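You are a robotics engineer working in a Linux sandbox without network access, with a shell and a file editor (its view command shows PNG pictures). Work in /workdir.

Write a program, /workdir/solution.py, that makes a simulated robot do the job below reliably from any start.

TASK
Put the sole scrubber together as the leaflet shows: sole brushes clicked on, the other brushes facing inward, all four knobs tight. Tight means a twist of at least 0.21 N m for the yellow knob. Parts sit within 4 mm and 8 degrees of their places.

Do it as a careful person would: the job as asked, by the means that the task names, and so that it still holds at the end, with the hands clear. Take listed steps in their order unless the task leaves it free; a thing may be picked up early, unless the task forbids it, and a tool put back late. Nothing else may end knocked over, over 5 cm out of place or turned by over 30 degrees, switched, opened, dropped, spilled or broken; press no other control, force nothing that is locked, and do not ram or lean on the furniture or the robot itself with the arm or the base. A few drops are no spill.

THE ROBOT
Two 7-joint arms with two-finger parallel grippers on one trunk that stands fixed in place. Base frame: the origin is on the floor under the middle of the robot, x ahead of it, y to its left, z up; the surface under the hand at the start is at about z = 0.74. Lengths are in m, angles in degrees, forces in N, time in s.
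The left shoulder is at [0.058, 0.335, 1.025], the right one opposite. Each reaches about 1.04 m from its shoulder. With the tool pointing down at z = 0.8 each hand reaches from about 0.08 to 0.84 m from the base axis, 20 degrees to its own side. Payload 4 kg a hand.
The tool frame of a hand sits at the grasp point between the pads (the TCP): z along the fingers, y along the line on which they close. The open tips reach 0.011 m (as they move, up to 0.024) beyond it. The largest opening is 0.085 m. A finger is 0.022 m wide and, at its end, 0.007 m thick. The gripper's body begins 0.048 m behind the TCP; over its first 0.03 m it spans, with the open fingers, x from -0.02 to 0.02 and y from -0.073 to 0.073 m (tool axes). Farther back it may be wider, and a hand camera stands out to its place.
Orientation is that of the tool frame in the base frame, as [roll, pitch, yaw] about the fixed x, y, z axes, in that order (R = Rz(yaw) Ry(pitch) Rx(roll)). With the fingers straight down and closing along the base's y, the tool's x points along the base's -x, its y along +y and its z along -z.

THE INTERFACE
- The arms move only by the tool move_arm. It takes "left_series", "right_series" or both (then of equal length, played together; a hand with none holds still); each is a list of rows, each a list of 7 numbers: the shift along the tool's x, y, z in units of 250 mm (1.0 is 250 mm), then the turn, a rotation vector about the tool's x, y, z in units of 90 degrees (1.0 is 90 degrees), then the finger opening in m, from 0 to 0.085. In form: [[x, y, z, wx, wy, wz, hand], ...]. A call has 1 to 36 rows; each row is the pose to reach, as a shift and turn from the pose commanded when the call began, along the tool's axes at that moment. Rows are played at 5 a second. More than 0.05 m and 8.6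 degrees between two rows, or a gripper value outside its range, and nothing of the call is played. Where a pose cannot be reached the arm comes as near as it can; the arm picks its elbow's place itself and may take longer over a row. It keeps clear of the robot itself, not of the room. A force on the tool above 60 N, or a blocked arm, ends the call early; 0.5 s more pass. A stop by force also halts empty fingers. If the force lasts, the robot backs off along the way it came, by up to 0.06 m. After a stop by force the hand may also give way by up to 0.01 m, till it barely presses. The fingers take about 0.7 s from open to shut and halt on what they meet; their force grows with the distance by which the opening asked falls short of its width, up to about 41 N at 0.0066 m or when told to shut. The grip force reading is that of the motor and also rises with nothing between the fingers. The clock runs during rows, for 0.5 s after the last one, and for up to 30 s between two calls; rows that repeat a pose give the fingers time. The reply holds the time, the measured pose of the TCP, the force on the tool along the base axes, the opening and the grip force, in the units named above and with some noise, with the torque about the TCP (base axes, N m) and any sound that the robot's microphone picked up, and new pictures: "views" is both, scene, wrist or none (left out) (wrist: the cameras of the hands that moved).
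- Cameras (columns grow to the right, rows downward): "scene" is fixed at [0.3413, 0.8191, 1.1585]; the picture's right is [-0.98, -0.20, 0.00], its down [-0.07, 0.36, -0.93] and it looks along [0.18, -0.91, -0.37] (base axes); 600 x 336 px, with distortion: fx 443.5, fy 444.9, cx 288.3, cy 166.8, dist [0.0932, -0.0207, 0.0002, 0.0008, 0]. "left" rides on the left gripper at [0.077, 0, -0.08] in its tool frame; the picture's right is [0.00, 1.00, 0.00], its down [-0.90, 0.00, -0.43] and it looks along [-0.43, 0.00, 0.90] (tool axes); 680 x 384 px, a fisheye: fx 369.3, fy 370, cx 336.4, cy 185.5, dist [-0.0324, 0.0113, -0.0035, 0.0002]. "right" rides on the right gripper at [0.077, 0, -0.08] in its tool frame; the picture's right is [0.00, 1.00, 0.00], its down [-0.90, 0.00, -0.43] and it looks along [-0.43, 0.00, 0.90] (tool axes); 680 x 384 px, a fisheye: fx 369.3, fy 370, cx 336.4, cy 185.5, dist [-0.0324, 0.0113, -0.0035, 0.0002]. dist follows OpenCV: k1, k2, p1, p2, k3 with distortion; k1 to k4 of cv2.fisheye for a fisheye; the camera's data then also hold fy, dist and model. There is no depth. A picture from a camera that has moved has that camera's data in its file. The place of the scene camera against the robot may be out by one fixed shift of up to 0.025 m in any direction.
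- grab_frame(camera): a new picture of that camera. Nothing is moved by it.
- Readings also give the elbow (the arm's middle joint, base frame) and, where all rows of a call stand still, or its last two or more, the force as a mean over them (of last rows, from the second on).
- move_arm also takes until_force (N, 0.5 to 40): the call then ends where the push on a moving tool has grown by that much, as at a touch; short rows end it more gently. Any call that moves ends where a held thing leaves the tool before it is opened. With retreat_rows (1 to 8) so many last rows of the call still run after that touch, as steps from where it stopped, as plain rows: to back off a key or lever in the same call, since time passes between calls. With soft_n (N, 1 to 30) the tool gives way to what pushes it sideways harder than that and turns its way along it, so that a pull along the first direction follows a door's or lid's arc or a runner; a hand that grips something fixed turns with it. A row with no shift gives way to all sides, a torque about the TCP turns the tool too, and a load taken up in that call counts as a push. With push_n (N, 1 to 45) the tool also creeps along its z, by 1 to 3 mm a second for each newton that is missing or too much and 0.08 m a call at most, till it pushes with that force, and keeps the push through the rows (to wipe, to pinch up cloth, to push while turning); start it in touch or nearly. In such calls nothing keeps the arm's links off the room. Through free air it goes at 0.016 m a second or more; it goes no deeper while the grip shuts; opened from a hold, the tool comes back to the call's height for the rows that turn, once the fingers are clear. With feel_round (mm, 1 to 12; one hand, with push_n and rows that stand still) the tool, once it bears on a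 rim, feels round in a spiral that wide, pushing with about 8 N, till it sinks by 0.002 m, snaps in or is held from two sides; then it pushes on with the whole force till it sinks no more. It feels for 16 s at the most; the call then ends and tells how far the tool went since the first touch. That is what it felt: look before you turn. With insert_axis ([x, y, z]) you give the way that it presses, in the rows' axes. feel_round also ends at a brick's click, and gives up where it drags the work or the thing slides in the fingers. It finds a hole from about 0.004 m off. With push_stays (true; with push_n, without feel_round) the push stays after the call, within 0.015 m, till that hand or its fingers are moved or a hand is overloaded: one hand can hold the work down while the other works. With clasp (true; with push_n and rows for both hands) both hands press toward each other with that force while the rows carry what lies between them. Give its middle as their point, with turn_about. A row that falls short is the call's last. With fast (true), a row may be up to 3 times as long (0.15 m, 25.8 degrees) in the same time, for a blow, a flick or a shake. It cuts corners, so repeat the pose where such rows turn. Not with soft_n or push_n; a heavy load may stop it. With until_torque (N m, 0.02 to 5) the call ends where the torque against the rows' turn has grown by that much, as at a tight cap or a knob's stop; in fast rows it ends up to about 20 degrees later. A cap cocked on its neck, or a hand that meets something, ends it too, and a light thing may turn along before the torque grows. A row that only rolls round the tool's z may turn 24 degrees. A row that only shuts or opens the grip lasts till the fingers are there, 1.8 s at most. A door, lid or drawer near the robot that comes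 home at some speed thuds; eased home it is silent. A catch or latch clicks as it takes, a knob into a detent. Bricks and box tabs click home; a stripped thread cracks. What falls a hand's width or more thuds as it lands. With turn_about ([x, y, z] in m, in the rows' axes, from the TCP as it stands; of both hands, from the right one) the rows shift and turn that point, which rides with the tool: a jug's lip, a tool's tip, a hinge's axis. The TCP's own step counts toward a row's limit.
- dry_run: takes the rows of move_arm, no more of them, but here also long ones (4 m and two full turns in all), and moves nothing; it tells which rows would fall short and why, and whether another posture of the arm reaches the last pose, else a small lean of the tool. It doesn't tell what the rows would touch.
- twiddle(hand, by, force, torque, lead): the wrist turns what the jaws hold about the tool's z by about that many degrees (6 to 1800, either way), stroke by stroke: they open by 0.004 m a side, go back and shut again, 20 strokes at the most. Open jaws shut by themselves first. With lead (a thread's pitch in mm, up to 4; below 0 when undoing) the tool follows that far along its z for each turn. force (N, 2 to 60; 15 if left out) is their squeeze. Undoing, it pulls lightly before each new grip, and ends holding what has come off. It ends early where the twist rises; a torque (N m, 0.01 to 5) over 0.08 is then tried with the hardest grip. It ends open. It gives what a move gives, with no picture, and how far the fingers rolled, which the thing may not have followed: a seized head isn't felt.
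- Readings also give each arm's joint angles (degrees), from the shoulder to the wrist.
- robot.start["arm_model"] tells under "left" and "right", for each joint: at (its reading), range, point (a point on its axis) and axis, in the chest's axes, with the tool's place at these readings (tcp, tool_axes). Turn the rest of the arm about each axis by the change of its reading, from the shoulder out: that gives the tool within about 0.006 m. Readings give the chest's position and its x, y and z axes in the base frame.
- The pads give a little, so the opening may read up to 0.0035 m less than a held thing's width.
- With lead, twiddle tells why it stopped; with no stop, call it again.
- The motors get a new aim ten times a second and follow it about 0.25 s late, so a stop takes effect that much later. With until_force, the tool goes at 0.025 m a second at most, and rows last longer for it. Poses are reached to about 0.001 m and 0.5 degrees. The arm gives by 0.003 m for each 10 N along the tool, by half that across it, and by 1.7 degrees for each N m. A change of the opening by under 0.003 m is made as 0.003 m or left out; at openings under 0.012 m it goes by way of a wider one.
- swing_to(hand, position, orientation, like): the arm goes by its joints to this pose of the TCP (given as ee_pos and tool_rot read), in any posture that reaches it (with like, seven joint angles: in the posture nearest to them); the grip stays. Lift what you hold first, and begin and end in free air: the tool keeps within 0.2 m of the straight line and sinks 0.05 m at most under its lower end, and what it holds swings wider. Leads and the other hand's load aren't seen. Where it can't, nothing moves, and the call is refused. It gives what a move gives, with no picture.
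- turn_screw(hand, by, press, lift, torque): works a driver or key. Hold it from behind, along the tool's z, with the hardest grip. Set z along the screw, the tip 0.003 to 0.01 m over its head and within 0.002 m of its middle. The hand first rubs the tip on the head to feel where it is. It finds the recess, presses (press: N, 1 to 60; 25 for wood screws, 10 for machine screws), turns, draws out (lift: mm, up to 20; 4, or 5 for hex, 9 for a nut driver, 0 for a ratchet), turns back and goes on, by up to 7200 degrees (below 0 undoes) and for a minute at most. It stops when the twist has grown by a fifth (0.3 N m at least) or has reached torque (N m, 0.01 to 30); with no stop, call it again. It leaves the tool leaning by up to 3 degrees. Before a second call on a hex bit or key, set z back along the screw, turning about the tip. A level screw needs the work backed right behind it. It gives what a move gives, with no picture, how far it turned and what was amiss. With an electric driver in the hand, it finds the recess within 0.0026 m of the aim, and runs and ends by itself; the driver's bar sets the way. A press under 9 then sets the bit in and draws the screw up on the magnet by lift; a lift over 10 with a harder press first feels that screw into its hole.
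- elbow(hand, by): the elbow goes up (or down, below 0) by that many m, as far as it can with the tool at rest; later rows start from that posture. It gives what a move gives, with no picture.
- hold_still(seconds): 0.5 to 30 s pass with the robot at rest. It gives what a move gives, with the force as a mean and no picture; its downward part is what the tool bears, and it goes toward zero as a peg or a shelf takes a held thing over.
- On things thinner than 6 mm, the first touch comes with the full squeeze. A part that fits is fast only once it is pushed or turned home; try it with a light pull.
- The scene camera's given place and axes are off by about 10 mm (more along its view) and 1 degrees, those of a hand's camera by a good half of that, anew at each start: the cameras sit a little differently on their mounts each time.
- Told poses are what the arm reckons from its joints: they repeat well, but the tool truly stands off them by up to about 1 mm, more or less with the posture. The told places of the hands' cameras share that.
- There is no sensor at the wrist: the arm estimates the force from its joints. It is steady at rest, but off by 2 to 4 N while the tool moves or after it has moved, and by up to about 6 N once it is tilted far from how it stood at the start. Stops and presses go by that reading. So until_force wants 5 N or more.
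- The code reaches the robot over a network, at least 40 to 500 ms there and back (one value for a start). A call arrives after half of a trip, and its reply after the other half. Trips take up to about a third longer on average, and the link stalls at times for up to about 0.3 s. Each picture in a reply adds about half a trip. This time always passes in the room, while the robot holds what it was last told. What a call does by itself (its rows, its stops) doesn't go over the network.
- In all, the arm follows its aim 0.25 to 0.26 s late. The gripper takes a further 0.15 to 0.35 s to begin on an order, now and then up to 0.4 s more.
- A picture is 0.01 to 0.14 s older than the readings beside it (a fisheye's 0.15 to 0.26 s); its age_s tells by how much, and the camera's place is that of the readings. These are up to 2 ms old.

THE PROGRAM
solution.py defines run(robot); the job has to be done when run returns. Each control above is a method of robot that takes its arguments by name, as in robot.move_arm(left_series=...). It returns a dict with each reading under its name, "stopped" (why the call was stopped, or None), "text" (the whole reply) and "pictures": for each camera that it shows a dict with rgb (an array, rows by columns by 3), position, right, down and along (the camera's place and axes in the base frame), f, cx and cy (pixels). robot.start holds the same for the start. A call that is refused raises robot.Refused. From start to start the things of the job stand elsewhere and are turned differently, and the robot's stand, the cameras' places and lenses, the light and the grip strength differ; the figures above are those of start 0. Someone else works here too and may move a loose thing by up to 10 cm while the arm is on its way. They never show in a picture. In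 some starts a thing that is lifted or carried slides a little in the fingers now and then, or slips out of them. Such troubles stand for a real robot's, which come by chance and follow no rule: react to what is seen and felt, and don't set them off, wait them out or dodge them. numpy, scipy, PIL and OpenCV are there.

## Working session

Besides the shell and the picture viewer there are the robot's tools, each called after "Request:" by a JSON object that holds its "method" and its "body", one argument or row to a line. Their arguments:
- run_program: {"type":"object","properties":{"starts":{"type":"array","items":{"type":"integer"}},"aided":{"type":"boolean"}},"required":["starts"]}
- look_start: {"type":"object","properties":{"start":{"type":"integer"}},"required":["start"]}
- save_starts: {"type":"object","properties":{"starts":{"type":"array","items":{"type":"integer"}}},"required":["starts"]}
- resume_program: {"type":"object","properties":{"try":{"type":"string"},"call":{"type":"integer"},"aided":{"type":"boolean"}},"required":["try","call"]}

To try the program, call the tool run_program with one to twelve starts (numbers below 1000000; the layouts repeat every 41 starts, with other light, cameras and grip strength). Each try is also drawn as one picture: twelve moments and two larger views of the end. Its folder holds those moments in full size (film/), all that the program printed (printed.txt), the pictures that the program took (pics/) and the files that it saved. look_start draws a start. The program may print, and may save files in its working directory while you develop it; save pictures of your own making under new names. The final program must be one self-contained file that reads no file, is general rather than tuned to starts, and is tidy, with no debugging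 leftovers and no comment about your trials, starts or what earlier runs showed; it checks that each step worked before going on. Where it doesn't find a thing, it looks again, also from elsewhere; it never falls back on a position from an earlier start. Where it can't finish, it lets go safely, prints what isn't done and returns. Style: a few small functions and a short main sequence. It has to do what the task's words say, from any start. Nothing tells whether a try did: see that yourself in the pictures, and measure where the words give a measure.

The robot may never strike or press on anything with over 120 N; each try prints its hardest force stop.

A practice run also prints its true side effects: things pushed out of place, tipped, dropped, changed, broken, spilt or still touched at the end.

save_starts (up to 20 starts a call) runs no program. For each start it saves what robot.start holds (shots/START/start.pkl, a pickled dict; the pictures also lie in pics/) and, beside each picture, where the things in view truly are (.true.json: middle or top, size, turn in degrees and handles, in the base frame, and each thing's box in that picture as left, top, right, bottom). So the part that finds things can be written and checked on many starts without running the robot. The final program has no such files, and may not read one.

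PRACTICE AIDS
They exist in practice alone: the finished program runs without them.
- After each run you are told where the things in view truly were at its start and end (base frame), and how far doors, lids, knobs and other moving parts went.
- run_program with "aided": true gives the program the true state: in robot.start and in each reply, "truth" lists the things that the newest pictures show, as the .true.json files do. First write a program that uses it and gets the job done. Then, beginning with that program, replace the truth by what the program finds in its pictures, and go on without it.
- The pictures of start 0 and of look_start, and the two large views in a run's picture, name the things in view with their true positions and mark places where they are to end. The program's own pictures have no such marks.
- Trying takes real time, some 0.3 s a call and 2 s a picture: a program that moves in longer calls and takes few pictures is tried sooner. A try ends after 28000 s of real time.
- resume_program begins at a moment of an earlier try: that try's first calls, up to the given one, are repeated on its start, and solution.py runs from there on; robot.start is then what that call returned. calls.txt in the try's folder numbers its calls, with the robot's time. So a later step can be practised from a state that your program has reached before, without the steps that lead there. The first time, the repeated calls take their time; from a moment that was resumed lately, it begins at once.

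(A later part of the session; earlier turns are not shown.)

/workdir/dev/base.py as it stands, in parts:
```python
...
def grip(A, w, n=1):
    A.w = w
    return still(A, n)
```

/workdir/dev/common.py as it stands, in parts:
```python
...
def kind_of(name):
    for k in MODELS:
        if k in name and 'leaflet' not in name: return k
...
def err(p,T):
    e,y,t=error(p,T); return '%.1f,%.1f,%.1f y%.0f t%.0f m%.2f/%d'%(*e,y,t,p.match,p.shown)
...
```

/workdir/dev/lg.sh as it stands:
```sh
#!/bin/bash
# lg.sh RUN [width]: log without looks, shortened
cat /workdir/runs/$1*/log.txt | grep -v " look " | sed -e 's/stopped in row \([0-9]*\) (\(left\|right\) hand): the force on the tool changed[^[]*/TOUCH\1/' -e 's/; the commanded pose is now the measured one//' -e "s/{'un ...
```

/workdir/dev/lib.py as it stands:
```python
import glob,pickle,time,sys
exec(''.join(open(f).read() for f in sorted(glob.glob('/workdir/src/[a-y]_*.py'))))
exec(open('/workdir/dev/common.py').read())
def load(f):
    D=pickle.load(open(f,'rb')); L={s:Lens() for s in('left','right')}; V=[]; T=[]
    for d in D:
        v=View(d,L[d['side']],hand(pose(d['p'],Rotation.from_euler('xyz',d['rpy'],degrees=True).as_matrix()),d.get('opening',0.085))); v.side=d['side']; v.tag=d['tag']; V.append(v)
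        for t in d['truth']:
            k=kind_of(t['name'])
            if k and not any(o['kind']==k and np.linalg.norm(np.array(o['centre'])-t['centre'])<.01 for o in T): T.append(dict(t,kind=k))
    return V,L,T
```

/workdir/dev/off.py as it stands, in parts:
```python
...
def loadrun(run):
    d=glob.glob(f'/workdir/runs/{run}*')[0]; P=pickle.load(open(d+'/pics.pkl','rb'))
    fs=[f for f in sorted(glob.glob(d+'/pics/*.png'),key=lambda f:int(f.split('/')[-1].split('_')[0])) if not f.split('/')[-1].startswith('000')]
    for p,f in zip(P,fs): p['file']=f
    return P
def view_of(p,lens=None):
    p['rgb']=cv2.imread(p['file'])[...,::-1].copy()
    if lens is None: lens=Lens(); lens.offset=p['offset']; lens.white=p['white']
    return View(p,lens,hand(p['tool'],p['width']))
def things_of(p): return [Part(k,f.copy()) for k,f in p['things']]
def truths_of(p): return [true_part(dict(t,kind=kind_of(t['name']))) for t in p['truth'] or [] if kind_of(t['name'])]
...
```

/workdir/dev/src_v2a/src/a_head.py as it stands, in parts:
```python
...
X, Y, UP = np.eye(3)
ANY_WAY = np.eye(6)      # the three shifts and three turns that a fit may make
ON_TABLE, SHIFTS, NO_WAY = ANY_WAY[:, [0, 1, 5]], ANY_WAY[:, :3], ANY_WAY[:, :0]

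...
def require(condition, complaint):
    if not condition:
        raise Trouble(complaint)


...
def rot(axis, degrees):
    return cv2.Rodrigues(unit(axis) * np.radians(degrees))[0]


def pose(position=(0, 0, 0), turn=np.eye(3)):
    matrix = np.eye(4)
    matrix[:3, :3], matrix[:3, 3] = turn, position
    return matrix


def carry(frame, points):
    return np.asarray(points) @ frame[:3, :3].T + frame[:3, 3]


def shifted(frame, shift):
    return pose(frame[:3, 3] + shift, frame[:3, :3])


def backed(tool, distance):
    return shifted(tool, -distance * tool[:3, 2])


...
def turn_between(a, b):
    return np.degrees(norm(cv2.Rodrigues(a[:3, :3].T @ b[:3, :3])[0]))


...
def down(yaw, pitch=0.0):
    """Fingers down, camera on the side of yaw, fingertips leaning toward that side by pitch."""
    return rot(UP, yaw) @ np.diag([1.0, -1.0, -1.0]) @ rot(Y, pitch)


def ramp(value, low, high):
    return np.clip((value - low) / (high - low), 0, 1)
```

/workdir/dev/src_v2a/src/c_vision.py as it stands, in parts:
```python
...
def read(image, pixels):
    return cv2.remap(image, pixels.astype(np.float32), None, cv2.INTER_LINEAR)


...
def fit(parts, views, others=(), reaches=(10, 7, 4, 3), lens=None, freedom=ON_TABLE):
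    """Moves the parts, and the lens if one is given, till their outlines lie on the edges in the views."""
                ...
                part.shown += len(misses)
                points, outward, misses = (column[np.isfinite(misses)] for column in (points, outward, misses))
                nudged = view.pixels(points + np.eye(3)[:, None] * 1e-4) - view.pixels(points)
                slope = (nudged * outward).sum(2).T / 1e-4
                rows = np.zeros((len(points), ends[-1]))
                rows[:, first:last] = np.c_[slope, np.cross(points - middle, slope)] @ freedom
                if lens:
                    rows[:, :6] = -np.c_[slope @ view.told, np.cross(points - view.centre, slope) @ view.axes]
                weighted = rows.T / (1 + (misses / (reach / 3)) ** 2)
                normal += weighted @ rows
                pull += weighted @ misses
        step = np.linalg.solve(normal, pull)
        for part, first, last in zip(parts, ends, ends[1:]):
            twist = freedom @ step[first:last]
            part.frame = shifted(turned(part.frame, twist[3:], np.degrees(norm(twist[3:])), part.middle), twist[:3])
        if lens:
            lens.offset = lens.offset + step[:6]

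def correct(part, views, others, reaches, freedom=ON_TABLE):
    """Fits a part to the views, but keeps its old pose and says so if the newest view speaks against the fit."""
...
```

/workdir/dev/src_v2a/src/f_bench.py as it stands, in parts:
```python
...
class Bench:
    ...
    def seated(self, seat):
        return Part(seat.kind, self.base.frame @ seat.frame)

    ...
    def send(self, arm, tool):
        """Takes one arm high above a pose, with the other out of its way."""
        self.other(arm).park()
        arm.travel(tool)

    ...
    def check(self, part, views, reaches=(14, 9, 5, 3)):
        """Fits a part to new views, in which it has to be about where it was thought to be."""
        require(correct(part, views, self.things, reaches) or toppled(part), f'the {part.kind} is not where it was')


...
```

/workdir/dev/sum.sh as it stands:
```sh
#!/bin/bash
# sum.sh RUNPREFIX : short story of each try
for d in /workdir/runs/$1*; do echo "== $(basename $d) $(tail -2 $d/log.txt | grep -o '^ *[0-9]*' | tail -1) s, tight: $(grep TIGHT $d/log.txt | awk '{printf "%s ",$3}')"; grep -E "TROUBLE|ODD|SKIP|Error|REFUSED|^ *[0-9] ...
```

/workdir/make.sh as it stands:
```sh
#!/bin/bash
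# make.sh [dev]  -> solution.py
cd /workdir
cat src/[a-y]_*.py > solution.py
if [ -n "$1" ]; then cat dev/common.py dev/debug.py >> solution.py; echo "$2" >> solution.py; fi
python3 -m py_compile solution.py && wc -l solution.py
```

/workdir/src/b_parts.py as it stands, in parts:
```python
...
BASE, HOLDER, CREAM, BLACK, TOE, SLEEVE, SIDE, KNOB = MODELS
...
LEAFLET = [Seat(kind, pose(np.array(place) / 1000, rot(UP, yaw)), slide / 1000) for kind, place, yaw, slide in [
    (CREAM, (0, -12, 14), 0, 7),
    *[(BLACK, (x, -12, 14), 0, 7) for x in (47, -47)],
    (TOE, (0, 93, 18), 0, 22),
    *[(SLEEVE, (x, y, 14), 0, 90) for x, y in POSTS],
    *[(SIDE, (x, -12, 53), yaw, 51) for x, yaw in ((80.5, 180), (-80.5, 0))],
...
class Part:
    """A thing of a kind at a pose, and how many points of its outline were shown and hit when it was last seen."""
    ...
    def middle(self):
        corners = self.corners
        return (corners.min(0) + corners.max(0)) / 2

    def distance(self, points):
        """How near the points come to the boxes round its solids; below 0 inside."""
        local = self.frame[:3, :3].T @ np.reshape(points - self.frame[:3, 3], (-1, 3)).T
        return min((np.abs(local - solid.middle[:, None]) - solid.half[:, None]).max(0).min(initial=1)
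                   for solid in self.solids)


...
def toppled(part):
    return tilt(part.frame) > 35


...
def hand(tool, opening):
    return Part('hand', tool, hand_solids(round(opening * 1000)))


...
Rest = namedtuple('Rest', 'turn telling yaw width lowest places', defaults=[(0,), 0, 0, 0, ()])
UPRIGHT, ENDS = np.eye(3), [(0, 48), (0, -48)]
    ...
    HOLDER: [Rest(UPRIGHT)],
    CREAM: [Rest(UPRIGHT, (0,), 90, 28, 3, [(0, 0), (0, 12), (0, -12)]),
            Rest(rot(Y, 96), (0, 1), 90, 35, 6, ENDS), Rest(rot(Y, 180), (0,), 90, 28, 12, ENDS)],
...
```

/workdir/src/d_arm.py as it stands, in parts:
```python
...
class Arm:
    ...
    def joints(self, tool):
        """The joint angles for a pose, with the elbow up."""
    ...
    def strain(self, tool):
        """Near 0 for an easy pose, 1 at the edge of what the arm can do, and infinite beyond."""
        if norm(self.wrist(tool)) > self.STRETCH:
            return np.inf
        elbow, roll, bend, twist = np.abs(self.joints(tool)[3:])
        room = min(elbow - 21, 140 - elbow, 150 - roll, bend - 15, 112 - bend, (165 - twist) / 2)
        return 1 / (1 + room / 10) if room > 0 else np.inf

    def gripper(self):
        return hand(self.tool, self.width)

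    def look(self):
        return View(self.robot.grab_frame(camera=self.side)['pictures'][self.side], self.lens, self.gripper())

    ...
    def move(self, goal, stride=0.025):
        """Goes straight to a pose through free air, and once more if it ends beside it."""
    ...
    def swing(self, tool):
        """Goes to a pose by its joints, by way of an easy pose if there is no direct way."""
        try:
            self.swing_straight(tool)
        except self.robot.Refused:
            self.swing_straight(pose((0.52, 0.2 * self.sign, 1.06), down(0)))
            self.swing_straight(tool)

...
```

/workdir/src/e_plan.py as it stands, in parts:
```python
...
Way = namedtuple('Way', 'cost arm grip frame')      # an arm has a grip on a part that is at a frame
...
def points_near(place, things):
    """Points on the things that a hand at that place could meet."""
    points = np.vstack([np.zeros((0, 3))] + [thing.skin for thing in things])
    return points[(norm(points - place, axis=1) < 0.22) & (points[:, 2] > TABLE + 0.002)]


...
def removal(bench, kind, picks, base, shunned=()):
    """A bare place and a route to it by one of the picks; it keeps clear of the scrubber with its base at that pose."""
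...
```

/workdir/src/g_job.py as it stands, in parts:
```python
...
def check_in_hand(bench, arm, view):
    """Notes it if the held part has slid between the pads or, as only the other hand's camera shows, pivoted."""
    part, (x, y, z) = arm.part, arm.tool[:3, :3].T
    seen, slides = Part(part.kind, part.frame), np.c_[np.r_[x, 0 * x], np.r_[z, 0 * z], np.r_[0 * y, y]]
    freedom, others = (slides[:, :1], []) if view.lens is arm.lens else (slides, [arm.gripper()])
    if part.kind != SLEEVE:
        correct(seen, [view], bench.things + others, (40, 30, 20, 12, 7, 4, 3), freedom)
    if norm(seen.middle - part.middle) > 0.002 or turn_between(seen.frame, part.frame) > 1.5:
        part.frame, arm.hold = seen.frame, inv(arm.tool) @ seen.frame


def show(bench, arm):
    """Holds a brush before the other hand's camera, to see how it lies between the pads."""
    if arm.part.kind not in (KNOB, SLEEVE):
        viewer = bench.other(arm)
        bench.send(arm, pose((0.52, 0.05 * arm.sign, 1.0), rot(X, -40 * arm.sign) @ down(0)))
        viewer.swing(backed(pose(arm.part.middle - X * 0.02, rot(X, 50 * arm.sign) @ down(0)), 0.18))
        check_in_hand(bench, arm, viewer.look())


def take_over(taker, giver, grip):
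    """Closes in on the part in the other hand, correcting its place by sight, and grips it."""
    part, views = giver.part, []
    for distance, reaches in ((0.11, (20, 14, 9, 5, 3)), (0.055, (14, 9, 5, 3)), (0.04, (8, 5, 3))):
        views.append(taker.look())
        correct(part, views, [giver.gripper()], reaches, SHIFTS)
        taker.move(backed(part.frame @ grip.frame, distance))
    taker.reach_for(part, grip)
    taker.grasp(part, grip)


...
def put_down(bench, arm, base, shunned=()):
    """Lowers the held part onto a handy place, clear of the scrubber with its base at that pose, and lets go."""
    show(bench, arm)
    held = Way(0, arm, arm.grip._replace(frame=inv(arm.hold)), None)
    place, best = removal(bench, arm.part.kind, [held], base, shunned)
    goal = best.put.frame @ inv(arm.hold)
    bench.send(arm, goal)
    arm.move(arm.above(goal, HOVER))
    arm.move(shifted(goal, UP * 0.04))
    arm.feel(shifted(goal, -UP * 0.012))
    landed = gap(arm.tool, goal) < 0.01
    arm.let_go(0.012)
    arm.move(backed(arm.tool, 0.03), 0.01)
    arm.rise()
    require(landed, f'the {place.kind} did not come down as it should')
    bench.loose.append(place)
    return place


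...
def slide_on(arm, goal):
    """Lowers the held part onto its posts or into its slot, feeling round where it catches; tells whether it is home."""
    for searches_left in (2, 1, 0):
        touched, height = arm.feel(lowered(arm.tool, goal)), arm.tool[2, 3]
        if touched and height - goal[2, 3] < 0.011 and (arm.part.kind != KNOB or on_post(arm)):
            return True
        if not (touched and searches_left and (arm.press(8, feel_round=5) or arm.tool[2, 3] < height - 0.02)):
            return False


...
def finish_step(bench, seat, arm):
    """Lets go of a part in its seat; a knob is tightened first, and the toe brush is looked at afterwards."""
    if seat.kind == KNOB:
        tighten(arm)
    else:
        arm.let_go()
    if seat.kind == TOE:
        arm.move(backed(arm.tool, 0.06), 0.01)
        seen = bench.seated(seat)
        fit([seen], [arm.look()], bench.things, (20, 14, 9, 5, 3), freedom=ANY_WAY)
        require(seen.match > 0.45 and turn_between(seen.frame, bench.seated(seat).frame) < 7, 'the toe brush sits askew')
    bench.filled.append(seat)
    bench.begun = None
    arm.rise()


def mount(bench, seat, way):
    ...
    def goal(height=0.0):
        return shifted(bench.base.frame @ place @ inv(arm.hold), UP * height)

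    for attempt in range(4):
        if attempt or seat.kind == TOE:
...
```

View /workdir/dev/a.png

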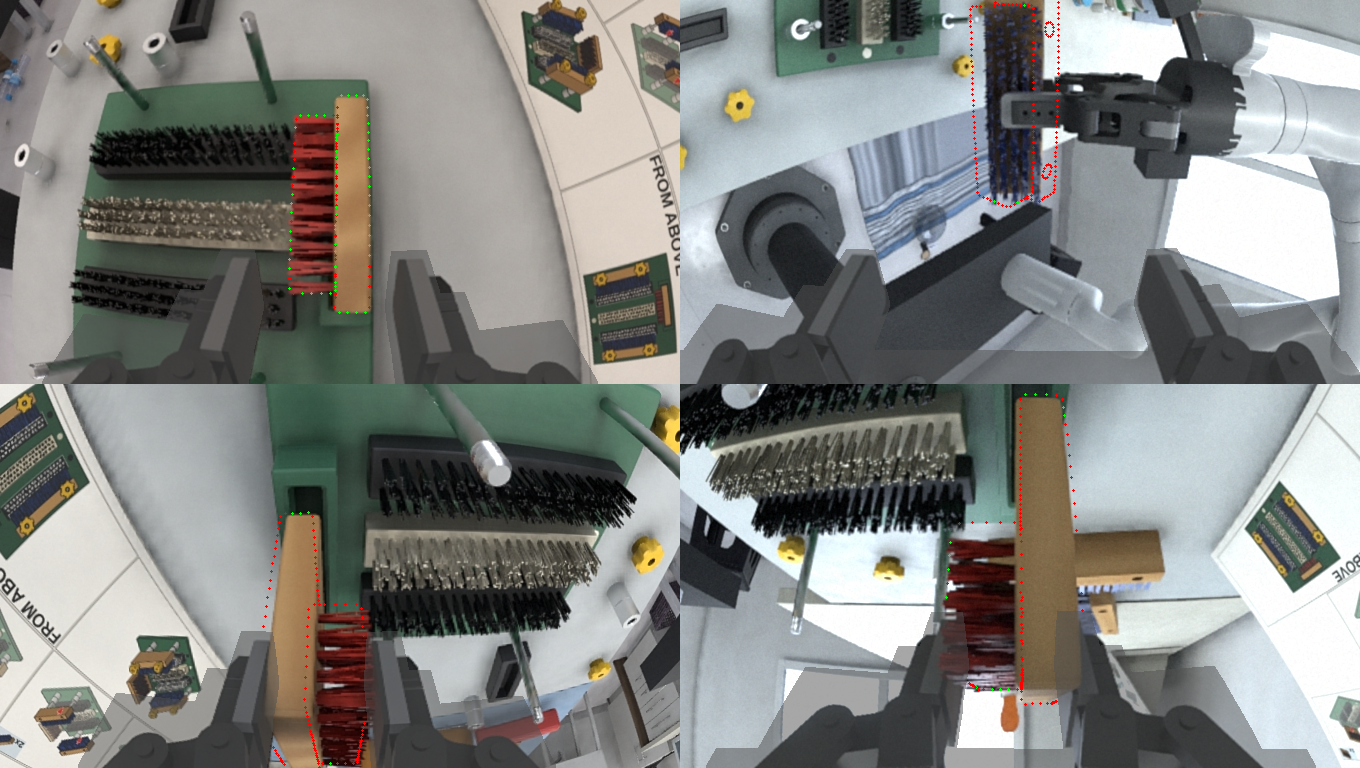

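```bash
cd /workdir && python3 - <<'EOF'
p='src/c_vision.py'; s=open(p).read()
s=s.replace('''                weighted = rows.T / (1 + (misses / (reach / 3)) ** 2)
''','''                telling = norm(slope @ freedom[:3], axis=1) > 0.35 * norm(slope, axis=1)
                weighted = rows.T * telling / (1 + (misses / (reach / 3)) ** 2)
''')
open(p,'w').write(s)
p='src/a_head.py'; s=open(p).read()
s=s.replace('''ON_TABLE, SHIFTS, NO_WAY = ANY_WAY[:, [0, 1, 5]], ANY_WAY[:, :3], ANY_WAY[:, :0]''','''ON_TABLE, NO_WAY = ANY_WAY[:, [0, 1, 5]], ANY_WAY[:, :0]''')
s=s.replace('''def ramp(''','''def ways_of(tool, numbers):
    """Some of the shifts along a tool's axes (0 to 2) and of the turns round them (3 to 5)."""
    return np.kron(np.eye(2), tool[:3, :3])[:, numbers]


def ramp(''')
open(p,'w').write(s)
p='src/b_parts.py'; s=open(p).read()
s=s.replace("Rest(UPRIGHT, (0,), 90, 28, 3, [(0, 0), (0, 12), (0, -12)])","Rest(UPRIGHT, (0,), 90, 28, 4, [(0, 0), (0, 12), (0, -12)])")
open(p,'w').write(s)
p='src/f_bench.py'; s=open(p).read()
s=s.replace('''        require(correct(part, views, self.things, reaches) or toppled(part), f'the {part.kind} is not where it was')''','''        others = self.things + [arm.part for arm in self.arms if arm.part]
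        require(correct(part, views, others, reaches) or toppled(part), f'the {part.kind} is not where it was')''')
open(p,'w').write(s)
p='src/g_job.py'; s=open(p).read()
s=s.replace('''    part, (x, y, z) = arm.part, arm.tool[:3, :3].T
    seen, slides = Part(part.kind, part.frame), np.c_[np.r_[x, 0 * x], np.r_[z, 0 * z], np.r_[0 * y, y]]
    freedom, others = (slides[:, :1], []) if view.lens is arm.lens else (slides, [arm.gripper()])
    if part.kind != SLEEVE:
        correct(seen, [view], bench.things + others, (40, 30, 20, 12, 7, 4, 3), freedom)
''','''    part, seen = arm.part, Part(arm.part.kind, arm.part.frame)
    slides, others = ([0], []) if view.lens is arm.lens else ([0, 2, 4], [arm.gripper()])
    if part.kind != SLEEVE:
        correct(seen, [view], bench.things + others, (40, 30, 20, 12, 7, 4, 3), ways_of(arm.tool, slides))
''')
s=s.replace('''        bench.send(arm, pose((0.52, 0.05 * arm.sign, 1.0), rot(X, -40 * arm.sign) @ down(0)))
        viewer.swing(backed(pose(arm.part.middle - X * 0.02, rot(X, 50 * arm.sign) @ down(0)), 0.18))
''','''        bench.send(arm, pose((0.58, 0.03 * arm.sign, 0.99), rot(X, -22 * arm.sign) @ down(0)))
        viewer.swing(backed(pose(arm.part.middle, rot(X, 45 * arm.sign) @ down(0)), 0.19))
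''')
s=s.replace('''    for distance, reaches in ((0.11, (20, 14, 9, 5, 3)), (0.055, (14, 9, 5, 3)), (0.04, (8, 5, 3))):
        views.append(taker.look())
        correct(part, views, [giver.gripper()], reaches, SHIFTS)
        taker.move(backed(part.frame @ grip.frame, distance))
''','''    for distance in (0.11, 0.055):
        taker.move(backed(part.frame @ grip.frame, distance))
        views.append(taker.look())
        correct(part, views, [giver.gripper()], (14, 9, 5, 3), ways_of(taker.tool, [0, 1]))
    taker.move(backed(part.frame @ grip.frame, 0.04))
''')
s=s.replace('''    held = Way(0, arm, arm.grip._replace(frame=inv(arm.hold)), None)
    place, best = removal(bench, arm.part.kind, [held], base, shunned)
''','''    holds = [Way(cost, arm, arm.grip._replace(frame=backed(inv(arm.hold), slack)), None) for cost, slack in ((0, 0), (5, 0.01))]
    place, best = removal(bench, arm.part.kind, holds, base, shunned)
''')
s=s.replace('''        seen = bench.seated(seat)
        fit([seen], [arm.look()], bench.things, (20, 14, 9, 5, 3), freedom=ANY_WAY)
        require(seen.match > 0.45 and turn_between(seen.frame, bench.seated(seat).frame) < 7, 'the toe brush sits askew')
''','''        seen = bench.seated(seat)
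        fit([seen], [arm.look()], bench.things, (20, 14, 9, 5, 3), freedom=ANY_WAY)
        misses = norm(seen.corners - bench.seated(seat).corners, axis=1)
        require(seen.match > 0.45 and misses[4:8].max() < 0.007, 'the top of the toe brush is not where it should be')
''')
s=s.replace('''        return shifted(bench.base.frame @ place @ inv(arm.hold), UP * height)

    for attempt''','''        tool = bench.base.frame @ place @ inv(arm.hold)
        room = hand(tool, arm.width).distance(points_near(tool[:3, 3], bench.things))
        require(room > -0.002, f'the {seat.kind} has slid too far between the pads')
        return shifted(tool, UP * height)

    for attempt''')
s=s.replace("if touched and height - goal[2, 3] < 0.011 and","if touched and height - goal[2, 3] < (0.006 if arm.part.kind == TOE else 0.011) and")
open(p,'w').write(s)
EOF
./make.sh && python3 - <<'EOF'
exec(open('/workdir/dev/off.py').read())
class R: start={'left_tool_rot':[180,0,0],'right_tool_rot':[180,0,0],'left_ee_pos':[0,0,0],'right_ee_pos':[0,0,0],'left_grip_width':0,'right_grip_width':0,'text':''}
L,Rr=Arm(R,'left'),Arm(R,'right')
a,b=L,Rr
t=pose((0.58,0.03*a.sign,.99),rot(X,-22*a.sign)@down(0))
for dx in (-.06,0,.06):
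    v=backed(pose(carry(t,(dx,0,.03)),rot(X,45*a.sign)@down(0)),.19)
    print(a.strain(t),b.strain(v),b.joints(v).round(),hand(v,.085).distance(hand(t,.05).skin))
P=loadrun('030_start23'); v=view_of(P[59]); b=things_of(P[59]); s=Part(TOE,b[0].frame@LEAFLET[3].frame); c=s.corners; fit([s],[v],b,(20,14,9,5,3),freedom=ANY_WAY); print(norm(s.corners-c,axis=1)[:8])
for run,i in(('030_start4',48),('030_start4',51)):
    P=loadrun(run); v=view_of(P[i]); t=max([t for t in truths_of(P[i]) if t.kind==BLACK],key=lambda t:t.middle[2])
    correct(t,[v],things_of(P[i]),(40,30,20,12,7,4,3),ways_of(P[i]['tool'],[0])); print(err(t,P[i]['truth']))
P=loadrun('030_start6')
for i,p in enumerate(P):
    T=[t for t in truths_of(p) if t.kind in(BLACK,CREAM) and t.middle[2]>.78 and norm(t.middle-p['tool'][:3,3])<.04]
    if T:
        t=T[0]; v=view_of(p); r=correct(t,[v],things_of(p),(40,30,20,12,7,4,3),ways_of(p['tool'],[0])); print(i,r,err(t,p['truth']),(inv(p['tool'])@t.frame)[:3,3].round(3))
EOF
```

```text
1420 solution.py
0.18499611441786953 0.22339031942632429 [  0.  23.   0.  86. -46.  77.  13.] 0.06523587140211523
0.18499611441786953 0.24212440436150504 [  0.  31.   0.  73. -46.  81.   9.] 0.06523587140211523
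0.18499611441786953 0.2746205806443157 [  0.  40.   0.  57. -45.  86.   4.] 0.06523587140211523
[0.0119 0.0127 0.0125 0.0117 0.002  0.0026 0.0011 0.0004]
0.0,0.0,0.0 y0 t0 m0.61/28
0.0,0.0,0.0 y0 t-1 m0.63/27
10 True -0.5,-0.0,0.0 y0 t0 m0.65/49 [-0.001  0.     0.027]
11 True -0.2,-0.0,0.0 y0 t0 m0.76/51 [-0.001 -0.     0.026]
14 True -1.0,-0.0,0.0 y0 t0 m0.53/36 [-0.001 -0.     0.026]
15 True -0.3,-0.0,-0.0 y0 t-1 m0.75/36 [-0.001  0.     0.027]
40 True 0.0,0.0,0.0 y0 t-1 m0.73/44 [ 0.013 -0.     0.023]
41 True 0.0,0.0,0.0 y0 t0 m0.63/30 [ 0.013 -0.     0.022]
43 True 0.0,0.0,0.0 y0 t0 m0.70/33 [ 0.011 -0.     0.016]
44 True 0.0,0.0,0.0 y0 t-1 m0.72/39 [ 0.011 -0.     0.017]
46 True 0.0,0.0,0.0 y0 t0 m0.57/23 [ 0.011 -0.     0.015]
47 True 0.0,0.0,0.0 y0 t-1 m0.69/32 [0.011 0.    0.015]
49 False 0.0,0.0,0.0 y0 t0 m0.39/33 [0.011 0.001 0.014]
50 True 0.0,0.0,0.0 y0 t0 m0.69/32 [0.011 0.    0.015]
```

```bash
cd /workdir && for r in 030_start4 030_start6 030_start15 030_start23 028_start7; do dev/lg.sh $r 125 | grep -A3 "click_on" | grep -E "uf6|push_n" | head -6 | cut -c6-; echo; done
```

```text
#59 l uf6 [0.6445, -0.0232, 0.7817] [-180, 0, 1] w 0.028 F [0, -1, 3] TOUCH7
#60 l {'push_n': 30} [0.6443, -0.0234, 0.7803] [-180, 0, 1] w 0.028 F [-12, 5, 27] ['heard: snap']
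#81 l uf6 [0.6449, 0.0238, 0.7854] [180, 0, 1] w 0.028 F [1, 0, 4] TOUCH6
#82 l {'push_n': 30} [0.645, 0.0236, 0.7842] [180, 0, 1] w 0.028 F [-7, 4, 27] ['heard: snap']
#179 r uf6 [0.6134, -0.0724, 0.7994] [180, -10, 1] w 0.028 F [1, 0, 0] TOUCH3
#180 r {'push_n': 30} [0.6157, -0.0721, 0.7846] [180, -10, 1] w 0.028 F [-1, -4, 14] 

#37 l uf6 [0.6239, -0.0168, 0.781] [-180, 0, 0] w 0.0279 F [0, -1, 1] TOUCH6
#38 l {'push_n': 30} [0.6237, -0.0166, 0.7801] [180, 0, 0] w 0.0279 F [-12, 6, 26] ['heard: snap']
#59 l uf6 [0.6233, 0.03, 0.7859] [180, 0, 0] w 0.0279 F [2, 0, 0] TOUCH5
#60 l {'push_n': 30} [0.6232, 0.0303, 0.7799] [180, 0, 0] w 0.0279 F [-8, 5, 25] ['heard: snap']
#149 r uf6 [0.6208, -0.064, 0.7853] [180, 0, 1] w 0.0279 F [-1, -1, 3] TOUCH6
#150 r {'push_n': 30} [0.6207, -0.0638, 0.7849] [-180, 0, 1] w 0.0279 F [-9, -5, 29] 

#59 l uf6 [0.6113, -0.053, 0.7816] [180, 0, -12] w 0.0281 F [-1, 0, 0] TOUCH8
#60 l {'push_n': 30} [0.6107, -0.0528, 0.7803] [180, 0, -12] w 0.0281 F [-13, 9, 27] ['heard: snap']
#81 l uf6 [0.621, -0.0074, 0.7813] [-180, 0, -12] w 0.0281 F [-1, 1, 0] TOUCH6
#82 l {'push_n': 30} [0.6211, -0.0069, 0.7801] [-180, 0, -12] w 0.0281 F [-11, 9, 27] ['heard: snap']
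#103 l uf6 [0.6013, -0.0993, 0.7854] [180, 0, -12] w 0.0281 F [0, 0, -2] TOUCH6
#104 l {'push_n': 30} [0.6011, -0.0987, 0.7797] [-180, 0, -12] w 0.0281 F [-9, 8, 23] ['heard: snap']

#78 l uf6 [0.6376, -0.055, 0.7815] [-180, 0, -3] w 0.028 F [0, 0, 2] TOUCH6
#79 l {'push_n': 30} [0.6372, -0.0552, 0.7804] [180, 0, -3] w 0.028 F [-11, 7, 26] ['heard: snap']
#100 l uf6 [0.6373, -0.0083, 0.7829] [-180, -10, -3] w 0.028 F [1, 2, 1] TOUCH7
#101 l {'push_n': 30} [0.6376, -0.008, 0.7817] [180, -10, -3] w 0.028 F [-10, 8, 26] ['heard: snap']
#122 l uf6 [0.6329, -0.1021, 0.783] [180, -10, -3] w 0.028 F [-1, 0, 1] TOUCH8
#123 l {'push_n': 30} [0.6327, -0.1019, 0.7819] [180, -10, -3] w 0.028 F [-11, 9, 26] ['heard: snap']

#59 l uf6 [0.6187, -0.079, 0.7816] [180, 0, 0] w 0.0281 F [3, -3, 1] TOUCH7
#60 l {'push_n': 30} [0.619, -0.0795, 0.7803] [180, 0, 0] w 0.0281 F [-5, 2, 27] ['heard: snap']
#81 l uf6 [0.618, -0.0321, 0.7815] [180, 0, 0] w 0.0281 F [4, -2, 1] TOUCH6
#82 l {'push_n': 30} [0.6187, -0.0324, 0.78] [180, 0, 0] w 0.0281 F [-1, 4, 27] ['heard: snap']
#103 l uf6 [0.6163, -0.1261, 0.7837] [180, -10, 0] w 0.0281 F [1, 0, 1] TOUCH7
#104 l {'push_n': 30} [0.6162, -0.1265, 0.7822] [180, -10, 0] w 0.0281 F [-10, 9, 26] ['heard: snap']
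```

```bash
cd /workdir && ./make.sh dev "ATTEMPTS=5"
```

```text
1537 solution.py
```

Request:
{"method": "run_program", "body": {
  "starts": [6,15,4,23],
  "aided": true
}}

```text
start 6: the program ran to its end; ended at 1270 s after 488 calls; force stops 0; side effects: none; picture: runs/031_start6/film.png
truly, at the start (base frame, m): scrubber base middle [0.636, -0.016, 0.792], turned -89.0 degrees; red toe brush middle [0.515, 0.164, 0.782], turned 180.0 degrees; blue side brush middle [0.537, -0.3, 0.76], turned -78.0 degrees; blue side brush middle [0.72, -0.22, 0.76], turned 50.0 degrees; spacer sleeve middle [0.518, -0.191, 0.759], turned -90.0 degrees; spacer sleeve middle [0.456, 0.039, 0.759], turned -127.0 degrees; spacer sleeve middle [0.481, -0.053, 0.759], turned 79.0 degrees; spacer sleeve middle [0.476, 0.117, 0.759], turned 0.0 degrees; black sole brush middle [0.717, 0.149, 0.758], turned -82.0 degrees; cream sole brush middle [0.706, 0.283, 0.758], turned -72.0 degrees; black sole brush middle [0.68, 0.215, 0.758], turned -92.0 degrees; yellow knob middle [0.424, -0.054, 0.75], turned -146.0 degrees; yellow knob middle [0.429, 0.168, 0.75], turned 176.0 degrees; yellow knob middle [0.601, -0.179, 0.75], turned 154.0 degrees; yellow knob middle [0.802, -0.074, 0.75], turned 153.0 degrees; red tape gun middle [0.597, 0.424, 0.769], turned 10.0 degrees
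truly, at the end (base frame, m): scrubber base middle [0.636, -0.016, 0.792], turned -89.0 degrees; red toe brush middle [0.719, -0.015, 0.8], turned -89.0 degrees; blue side brush middle [0.537, -0.3, 0.76], turned -78.0 degrees; blue side brush middle [0.72, -0.22, 0.76], turned 50.0 degrees; spacer sleeve middle [0.652, -0.112, 0.773], turned 132.0 degrees; spacer sleeve middle [0.57, 0.077, 0.773], turned -126.0 degrees; spacer sleeve middle [0.573, -0.111, 0.773], turned 46.0 degrees; spacer sleeve middle [0.462, 0.02, 0.759], turned -108.0 degrees; black sole brush middle [0.623, 0.03, 0.772], turned -89.0 degrees; cream sole brush middle [0.624, -0.017, 0.772], turned -89.0 degrees; black sole brush middle [0.624, -0.064, 0.772], turned -89.0 degrees; yellow knob middle [0.424, -0.054, 0.75], turned -146.0 degrees; yellow knob middle [0.429, 0.168, 0.75], turned 176.0 degrees; yellow knob middle [0.601, -0.179, 0.75], turned 154.0 degrees; yellow knob middle [0.443, -0.139, 0.75], turned -150.0 degrees; brown carton right bottom flap middle [0.508, 0.62, 0.744], turned to -0.0 degrees (shut 90.0, open 0.0)
truly, parts that move: brown carton right bottom flap turns from 90 (shut) to 0 (open) degrees: -0 at the start, -0 to -0 on the way, -0 at the end
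the black sole brush is not where it was
the sleeve slipped out of the fingers
the sleeve does not go into its place
the fingers did not close on the sleeve as they should
the sleeve does not go into its place
Not done: sleeve, sleeve, side brush, side brush, knob, knob, knob, knob

start 15: the program ran to its end; ended at 1589 s after 438 calls; force stops 0; side effects: none; picture: runs/031_start15/film.png
truly, at the start (base frame, m): scrubber base middle [0.668, -0.073, 0.792], turned -100.0 degrees; red toe brush middle [0.494, 0.242, 0.756], turned -90.0 degrees; blue side brush middle [0.658, -0.248, 0.76], turned -93.0 degrees; blue side brush middle [0.728, -0.392, 0.76], turned 25.0 degrees; spacer sleeve middle [0.594, 0.241, 0.759], turned -101.0 degrees; spacer sleeve middle [0.46, 0.056, 0.759], turned 127.0 degrees; spacer sleeve middle [0.455, -0.304, 0.759], turned 43.0 degrees; spacer sleeve middle [0.469, -0.355, 0.759], turned -73.0 degrees; black sole brush middle [0.677, 0.107, 0.758], turned -90.0 degrees; cream sole brush middle [0.699, 0.214, 0.758], turned -87.0 degrees; black sole brush middle [0.724, 0.162, 0.758], turned -86.0 degrees; yellow knob middle [0.475, -0.117, 0.75], turned 180.0 degrees; yellow knob middle [0.418, 0.218, 0.75], turned -55.0 degrees; yellow knob middle [0.502, -0.237, 0.75], turned 149.0 degrees; yellow knob middle [0.452, 0.001, 0.75], turned -135.0 degrees; red tape gun middle [0.597, 0.374, 0.769], turned 10.0 degrees
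truly, at the end (base frame, m): scrubber base middle [0.623, -0.055, 0.792], turned -102.0 degrees; red toe brush middle [0.701, -0.073, 0.8], turned -102.0 degrees; blue side brush middle [0.623, 0.02, 0.813], turned -111.0 degrees; blue side brush middle [0.593, -0.131, 0.813], turned 78.0 degrees; spacer sleeve middle [0.682, 0.029, 0.773], turned -174.0 degrees; spacer sleeve middle [0.581, 0.051, 0.773], turned 114.0 degrees; spacer sleeve middle [0.642, -0.155, 0.773], turned -1.0 degrees; spacer sleeve middle [0.54, -0.132, 0.773], turned 94.0 degrees; black sole brush middle [0.601, -0.098, 0.772], turned -102.0 degrees; cream sole brush middle [0.611, -0.052, 0.772], turned -103.0 degrees; black sole brush middle [0.621, -0.006, 0.772], turned -102.0 degrees; yellow knob middle [0.682, 0.029, 0.843], turned -46.0 degrees; yellow knob middle [0.641, -0.155, 0.843], turned 143.0 degrees; yellow knob middle [0.54, -0.133, 0.843], turned 144.0 degrees; yellow knob middle [0.58, 0.051, 0.843], turned 95.0 degrees; brown carton right bottom flap middle [0.508, 0.57, 0.744], turned to -0.0 degrees (shut 90.0, open 0.0)
truly, parts that move: brown carton right bottom flap turns from 90 (shut) to 0 (open) degrees: -0 at the start, -0 to -0 on the way, -0 at the end; brown carton back bottom flap turns from 90 (shut) to 0 (open) degrees: 0 at the start, 0 to 0 on the way, 0 at the end
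The scrubber is together.

start 4: the program ran to its end; ended at 1890 s after 494 calls; force stops 0; side effects: none; picture: runs/031_start4/film.png
truly, at the start (base frame, m): scrubber base middle [0.679, -0.021, 0.792], turned -89.0 degrees; red toe brush middle [0.528, 0.191, 0.756], turned 130.0 degrees; blue side brush middle [0.708, -0.246, 0.76], turned 85.0 degrees; blue side brush middle [0.553, -0.344, 0.76], turned 172.0 degrees; spacer sleeve middle [0.554, -0.202, 0.759], turned 177.0 degrees; spacer sleeve middle [0.637, 0.297, 0.759], turned -29.0 degrees; spacer sleeve middle [0.48, -0.08, 0.759], turned 44.0 degrees; spacer sleeve middle [0.623, -0.177, 0.759], turned -156.0 degrees; black sole brush middle [0.764, 0.145, 0.758], turned 89.0 degrees; cream sole brush middle [0.744, 0.265, 0.758], turned -93.0 degrees; black sole brush middle [0.737, 0.195, 0.758], turned -90.0 degrees; yellow knob middle [0.466, -0.003, 0.75], turned 15.0 degrees; yellow knob middle [0.491, 0.063, 0.75], turned 104.0 degrees; yellow knob middle [0.499, -0.169, 0.75], turned 10.0 degrees; yellow knob middle [0.481, -0.268, 0.75], turned 155.0 degrees
truly, at the end (base frame, m): scrubber base middle [0.657, -0.024, 0.792], turned -89.0 degrees; red toe brush middle [0.737, -0.023, 0.8], turned -89.0 degrees; blue side brush middle [0.644, 0.057, 0.813], turned -89.0 degrees; blue side brush middle [0.647, -0.105, 0.813], turned 91.0 degrees; spacer sleeve middle [0.594, -0.118, 0.773], turned -33.0 degrees; spacer sleeve middle [0.696, 0.072, 0.773], turned -178.0 degrees; spacer sleeve middle [0.591, 0.07, 0.773], turned -75.0 degrees; spacer sleeve middle [0.698, -0.118, 0.773], turned 175.0 degrees; black sole brush middle [0.645, -0.071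, 0.772], turned 91.0 degrees; cream sole brush middle [0.645, -0.024, 0.772], turned -89.0 degrees; black sole brush middle [0.644, 0.023, 0.772], turned -89.0 degrees; yellow knob middle [0.591, 0.069, 0.843], turned 92.0 degrees; yellow knob middle [0.695, 0.071, 0.843], turned 157.0 degrees; yellow knob middle [0.594, -0.119, 0.843], turned 32.0 degrees; yellow knob middle [0.698, -0.117, 0.843], turned -30.0 degrees; brown carton right bottom flap middle [0.558, 0.62, 0.744], turned to -0.0 degrees (shut 90.0, open 0.0)
truly, parts that move: brown carton right bottom flap turns from 90 (shut) to 0 (open) degrees: -0 at the start, -0 to -0 on the way, -0 at the end
the cream sole brush slipped out of the fingers
The scrubber is together.

start 23: the program ran to its end; ended at 373 s after 174 calls; force stops 0; side effects: sc toe is still touched; picture: runs/031_start23/film.png
truly, at the start (base frame, m): scrubber base middle [0.681, -0.072, 0.792], turned -88.0 degrees; red toe brush middle [0.588, 0.211, 0.77], turned 112.0 degrees; blue side brush middle [0.779, -0.238, 0.76], turned -84.0 degrees; blue side brush middle [0.817, -0.369, 0.76], turned -164.0 degrees; spacer sleeve middle [0.598, 0.085, 0.759], turned -122.0 degrees; spacer sleeve middle [0.829, -0.044, 0.759], turned 63.0 degrees; spacer sleeve middle [0.476, 0.109, 0.759], turned 135.0 degrees; spacer sleeve middle [0.667, -0.223, 0.759], turned -171.0 degrees; black sole brush middle [0.732, 0.103, 0.758], turned -95.0 degrees; cream sole brush middle [0.709, 0.253, 0.758], turned -89.0 degrees; black sole brush middle [0.749, 0.187, 0.758], turned -86.0 degrees; yellow knob middle [0.527, 0.111, 0.75], turned -60.0 degrees; yellow knob middle [0.501, 0.197, 0.75], turned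 -61.0 degrees; yellow knob middle [0.514, 0.017, 0.75], turned 85.0 degrees; yellow knob middle [0.512, -0.205, 0.75], turned 88.0 degrees; lace spool middle [0.635, -0.54, 0.752], turned 90.0 degrees
truly, at the end (base frame, m): scrubber base middle [0.648, -0.056, 0.792], turned -93.0 degrees; red toe brush middle [0.59, 0.211, 0.961], turned 112.0 degrees; blue side brush middle [0.779, -0.238, 0.76], turned -84.0 degrees; blue side brush middle [0.817, -0.369, 0.76], turned -164.0 degrees; spacer sleeve middle [0.598, 0.085, 0.759], turned -122.0 degrees; spacer sleeve middle [0.477, 0.0, 0.759], turned 124.0 degrees; spacer sleeve middle [0.476, 0.109, 0.759], turned 135.0 degrees; spacer sleeve middle [0.667, -0.223, 0.759], turned -171.0 degrees; black sole brush middle [0.634, -0.102, 0.772], turned -93.0 degrees; cream sole brush middle [0.636, -0.055, 0.772], turned -93.0 degrees; black sole brush middle [0.638, -0.009, 0.772], turned -93.0 degrees; yellow knob middle [0.527, 0.111, 0.75], turned -60.0 degrees; yellow knob middle [0.501, 0.197, 0.75], turned -61.0 degrees; yellow knob middle [0.597, -0.261, 0.75], turned -29.0 degrees; yellow knob middle [0.512, -0.205, 0.75], turned 88.0 degrees; red tape gun middle [0.647, 0.374, 0.769], turned 10.0 degrees
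truly, parts that move: brown carton right bottom flap turns from 90 (shut) to 0 (open) degrees: -0 at the start, -0 to -0 on the way, -0 at the end; brown carton back bottom flap turns from 90 (shut) to 0 (open) degrees: 0 at the start, 0 to 0 on the way, 0 at the end
it found no way there; nothing moved
it found no way there; nothing moved
it found no way there; nothing moved
it found no way there; nothing moved
it found no way there; nothing moved
it found no way there; nothing moved
it found no way there; nothing moved
it found no way there; nothing moved
Not done: toe brush, sleeve, sleeve, sleeve, sleeve, side brush, side brush, knob, knob, knob, knob
```

```bash
cd /workdir; dev/sum.sh 031
```

```text
== 031_start15   1589 s, tight: 7 7 7 7 
 ODD red toe brush [0.494, 0.242, 0.756] yaw -90.0 tilt 90
 95 drag_base
 248 hand_over left
 490 CHECK side brush moved 0.0 -1.6,-0.2,0.3 y0 t-1 m0.33/141 AGAINST
 834 CHECK knob moved 0.0 -3.9,0.2,-0.5 y-1 t-1 m0.42/24 AGAINST
 842 OFF_POST
== 031_start23    368 s, tight: 
 ODD red toe brush [0.588, 0.211, 0.77] yaw 112.0 tilt 42
 100 relocate knob base
 149 drag_base
 288 relocate sleeve base
 328 relocate toe brush base
 368 REFUSED swing_to it found no way there; nothing moved
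 368 REFUSED swing_to it found no way there; nothing moved
 368 REFUSED swing_to it found no way there; nothing moved
 368 REFUSED swing_to it found no way there; nothing moved
 368 REFUSED swing_to it found no way there; nothing moved
 368 REFUSED swing_to it found no way there; nothing moved
 368 REFUSED swing_to it found no way there; nothing moved
 368 REFUSED swing_to it found no way there; nothing moved
 368 REFUSED swing_to it found no way there; nothing moved
 368 REFUSED swing_to it found no way there; nothing moved
 368 REFUSED swing_to it found no way there; nothing moved
 368 REFUSED swing_to it found no way there; nothing moved
 368 REFUSED swing_to it found no way there; nothing moved
 368 REFUSED swing_to it found no way there; nothing moved
 368 REFUSED swing_to it found no way there; nothing moved
 368 REFUSED swing_to it found no way there; nothing moved
== 031_start4   1890 s, tight: 7 7 7 7 
 ODD red toe brush [0.528, 0.191, 0.756] yaw 130.0 tilt 90
 100 drag_base
 161 heard: thud']
 161 TROUBLE the cream sole brush slipped out of the fingers
 ODD red toe brush [0.528, 0.191, 0.756] yaw 130.0 tilt 90
 466 hand_over left
 532 CHECK toe brush moved 0.0 -1.4,0.1,2.6 y-0 t-3 m0.40/114 AGAINST
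 811 CHECK side brush moved 0.0 0.5,-0.4,4.1 y0 t-5 m0.41/86 AGAINST
 1130 OFF_POST
== 031_start6   1270 s, tight: 
 103 CHECK cream sole brush moved 0.0 0.5,-0.1,0.5 y0 t-1 m0.20/51 AGAINST
 120 CHECK black sole brush moved 0.0 -60.7,-8.2,0.0 y0 t0 m0.01/99 AGAINST
 120 TROUBLE the black sole brush is not where it was
 314 relocate knob base
 498 #231 swing r [0.6632, -0.1202, 0.9778] [180, 0, -77] w 0.0085 F [-2, -1, -1] stopped (right hand): the held thing l
 498 TROUBLE the sleeve slipped out of the fingers
 790 TROUBLE the sleeve does not go into its place
 948 TROUBLE the fingers did not close on the sleeve as they should
 1248 TROUBLE the sleeve does not go into its place
```

```bash
cd /workdir && dev/lg.sh 031_start15 190 | awk '/mount side/{f=1} /fill_next/{f=0} f' | grep -v swing; python3 - <<'EOF'
exec(open('/workdir/dev/off.py').read())
for run in('031_start15','031_start4'):
    P=loadrun(run); last=None
    for i,p in enumerate(P):
        for t in p['truth'] or []:
            if kind_of(t['name'])==TOE and t['centre'][2]>.79 and t['centre'][2]<.81:
                k=(t['centre'],t['yaw'],t['tilt'])
                if k!=last: print(run,i,p['n'],k)
                last=k
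EOF
```

```text
 484 mount side brush
 487 CHECK base moved 1.1 -2.1,0.5,0.0 y-1 t0 m0.91/80 
 488 #256 r [0.5911, -0.131, 0.8898] [-180, 0, -12] w 0.05 F [-1, -2, -1] 
 490 #257 r [0.5924, -0.1304, 0.8899] [180, 0, -13] w 0.05 F [1, -3, -1] 
 490 CHECK side brush moved 0.0 -1.6,-0.2,0.3 y0 t-1 m0.33/141 AGAINST
 490 INHAND before -1.6,-0.2,0.3 y0 t-1 m0.88/230 
 490 CHECK base moved 0.2 -1.8,0.5,0.0 y-0 t0 m0.88/56 
 491 #259 r [0.5912, -0.1311, 0.8867] [-180, 0, -12] w 0.05 F [0, -2, 0] 
 491 slide_on right
 495 #260 r uf6 [0.5914, -0.1308, 0.8259] [-180, 0, -12] w 0.05 F [-1, -4, 2] TOUCH19
 495 SLID side brush True [-0.6 -0. 0.3] turn 0.3
 495 finish_step side brush right
 496 #261 r [0.5914, -0.1308, 0.8258] [-180, 0, -12] w 0.0592 F [-1, -4, 1] 
 497 #262 r [0.5918, -0.1304, 0.8759] [-180, 0, -12] w 0.0592 F [0, -3, -1] 
 499 #263 r [0.592, -0.1307, 0.9489] [-180, 0, -12] w 0.0592 F [-2, -3, 0] 
 512 mount side brush
 514 CHECK base moved 1.2 -1.0,1.3,0.0 y-1 t0 m0.87/45 
 516 #276 r [0.6279, 0.0273, 0.8909] [180, 0, -13] w 0.05 F [-1, -2, -1] 
 517 #277 r [0.6283, 0.0282, 0.8895] [180, 0, -13] w 0.05 F [0, -1, -1] 
 517 CHECK side brush moved 0.5 -1.2,-0.2,-0.1 y0 t-1 m0.48/104 
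 517 INHAND before -1.8,-0.1,-0.1 y0 t-1 m0.92/194 
 517 CHECK base moved 0.1 -1.0,1.5,0.0 y-1 t0 m0.54/24 
 518 #279 r [0.6285, 0.0275, 0.8871] [-180, 0, -13] w 0.05 F [1, -1, -1] 
 518 slide_on right
 520 #280 r uf6 [0.6284, 0.0273, 0.8764] [-180, 0, -13] w 0.05 F [0, -2, 0] TOUCH5
 528 #281 r {'push_n': 8, 'feel_round': 5} [0.6213, 0.0221, 0.8702] [-177, -6, -17] w 0.05 F [1, -3, 0] stopped in row 4 (right hand): it sank and bears again, or is held from two sides; the
 530 #282 r uf6 [0.6209, 0.0221, 0.8698] [-177, -6, -17] w 0.05 F [0, -4, 0] TOUCH3
 548 #283 r {'push_n': 8, 'feel_round': 5} [0.6214, 0.0188, 0.8249] [-178, 1, -21] w 0.05 F [1, -3, 1] stopped in row 4 (right hand): it sank and bears again, or is held from two sides; the 
 549 #284 r uf6 [0.6214, 0.0188, 0.8249] [-178, 1, -21] w 0.05 F [1, -2, 1] TOUCH3
 549 SLID side brush True [-7. -9. -0.7] turn 8.8
 549 finish_step side brush right
 550 #285 r [0.6213, 0.0188, 0.8248] [-178, 1, -21] w 0.0592 F [0, -2, 0] 
 551 #286 r [0.6217, 0.0183, 0.878] [-178, 1, -21] w 0.0592 F [1, -2, 1] 
 552 #287 r [0.6211, 0.0183, 0.95] [-178, 1, -21] w 0.0592 F [2, -1, 0] 
031_start15 33 155 ([0.704, -0.074, 0.8], -102.0, 0)
031_start15 38 182 ([0.701, -0.073, 0.8], -102.0, 5)
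031_start4 53 211 ([0.741, -0.022, 0.8], -89.0, 0)
031_start4 58 237 ([0.737, -0.022, 0.8], -89.0, 5)
031_start4 90 460 ([0.737, -0.023, 0.8], -89.0, 5)
```

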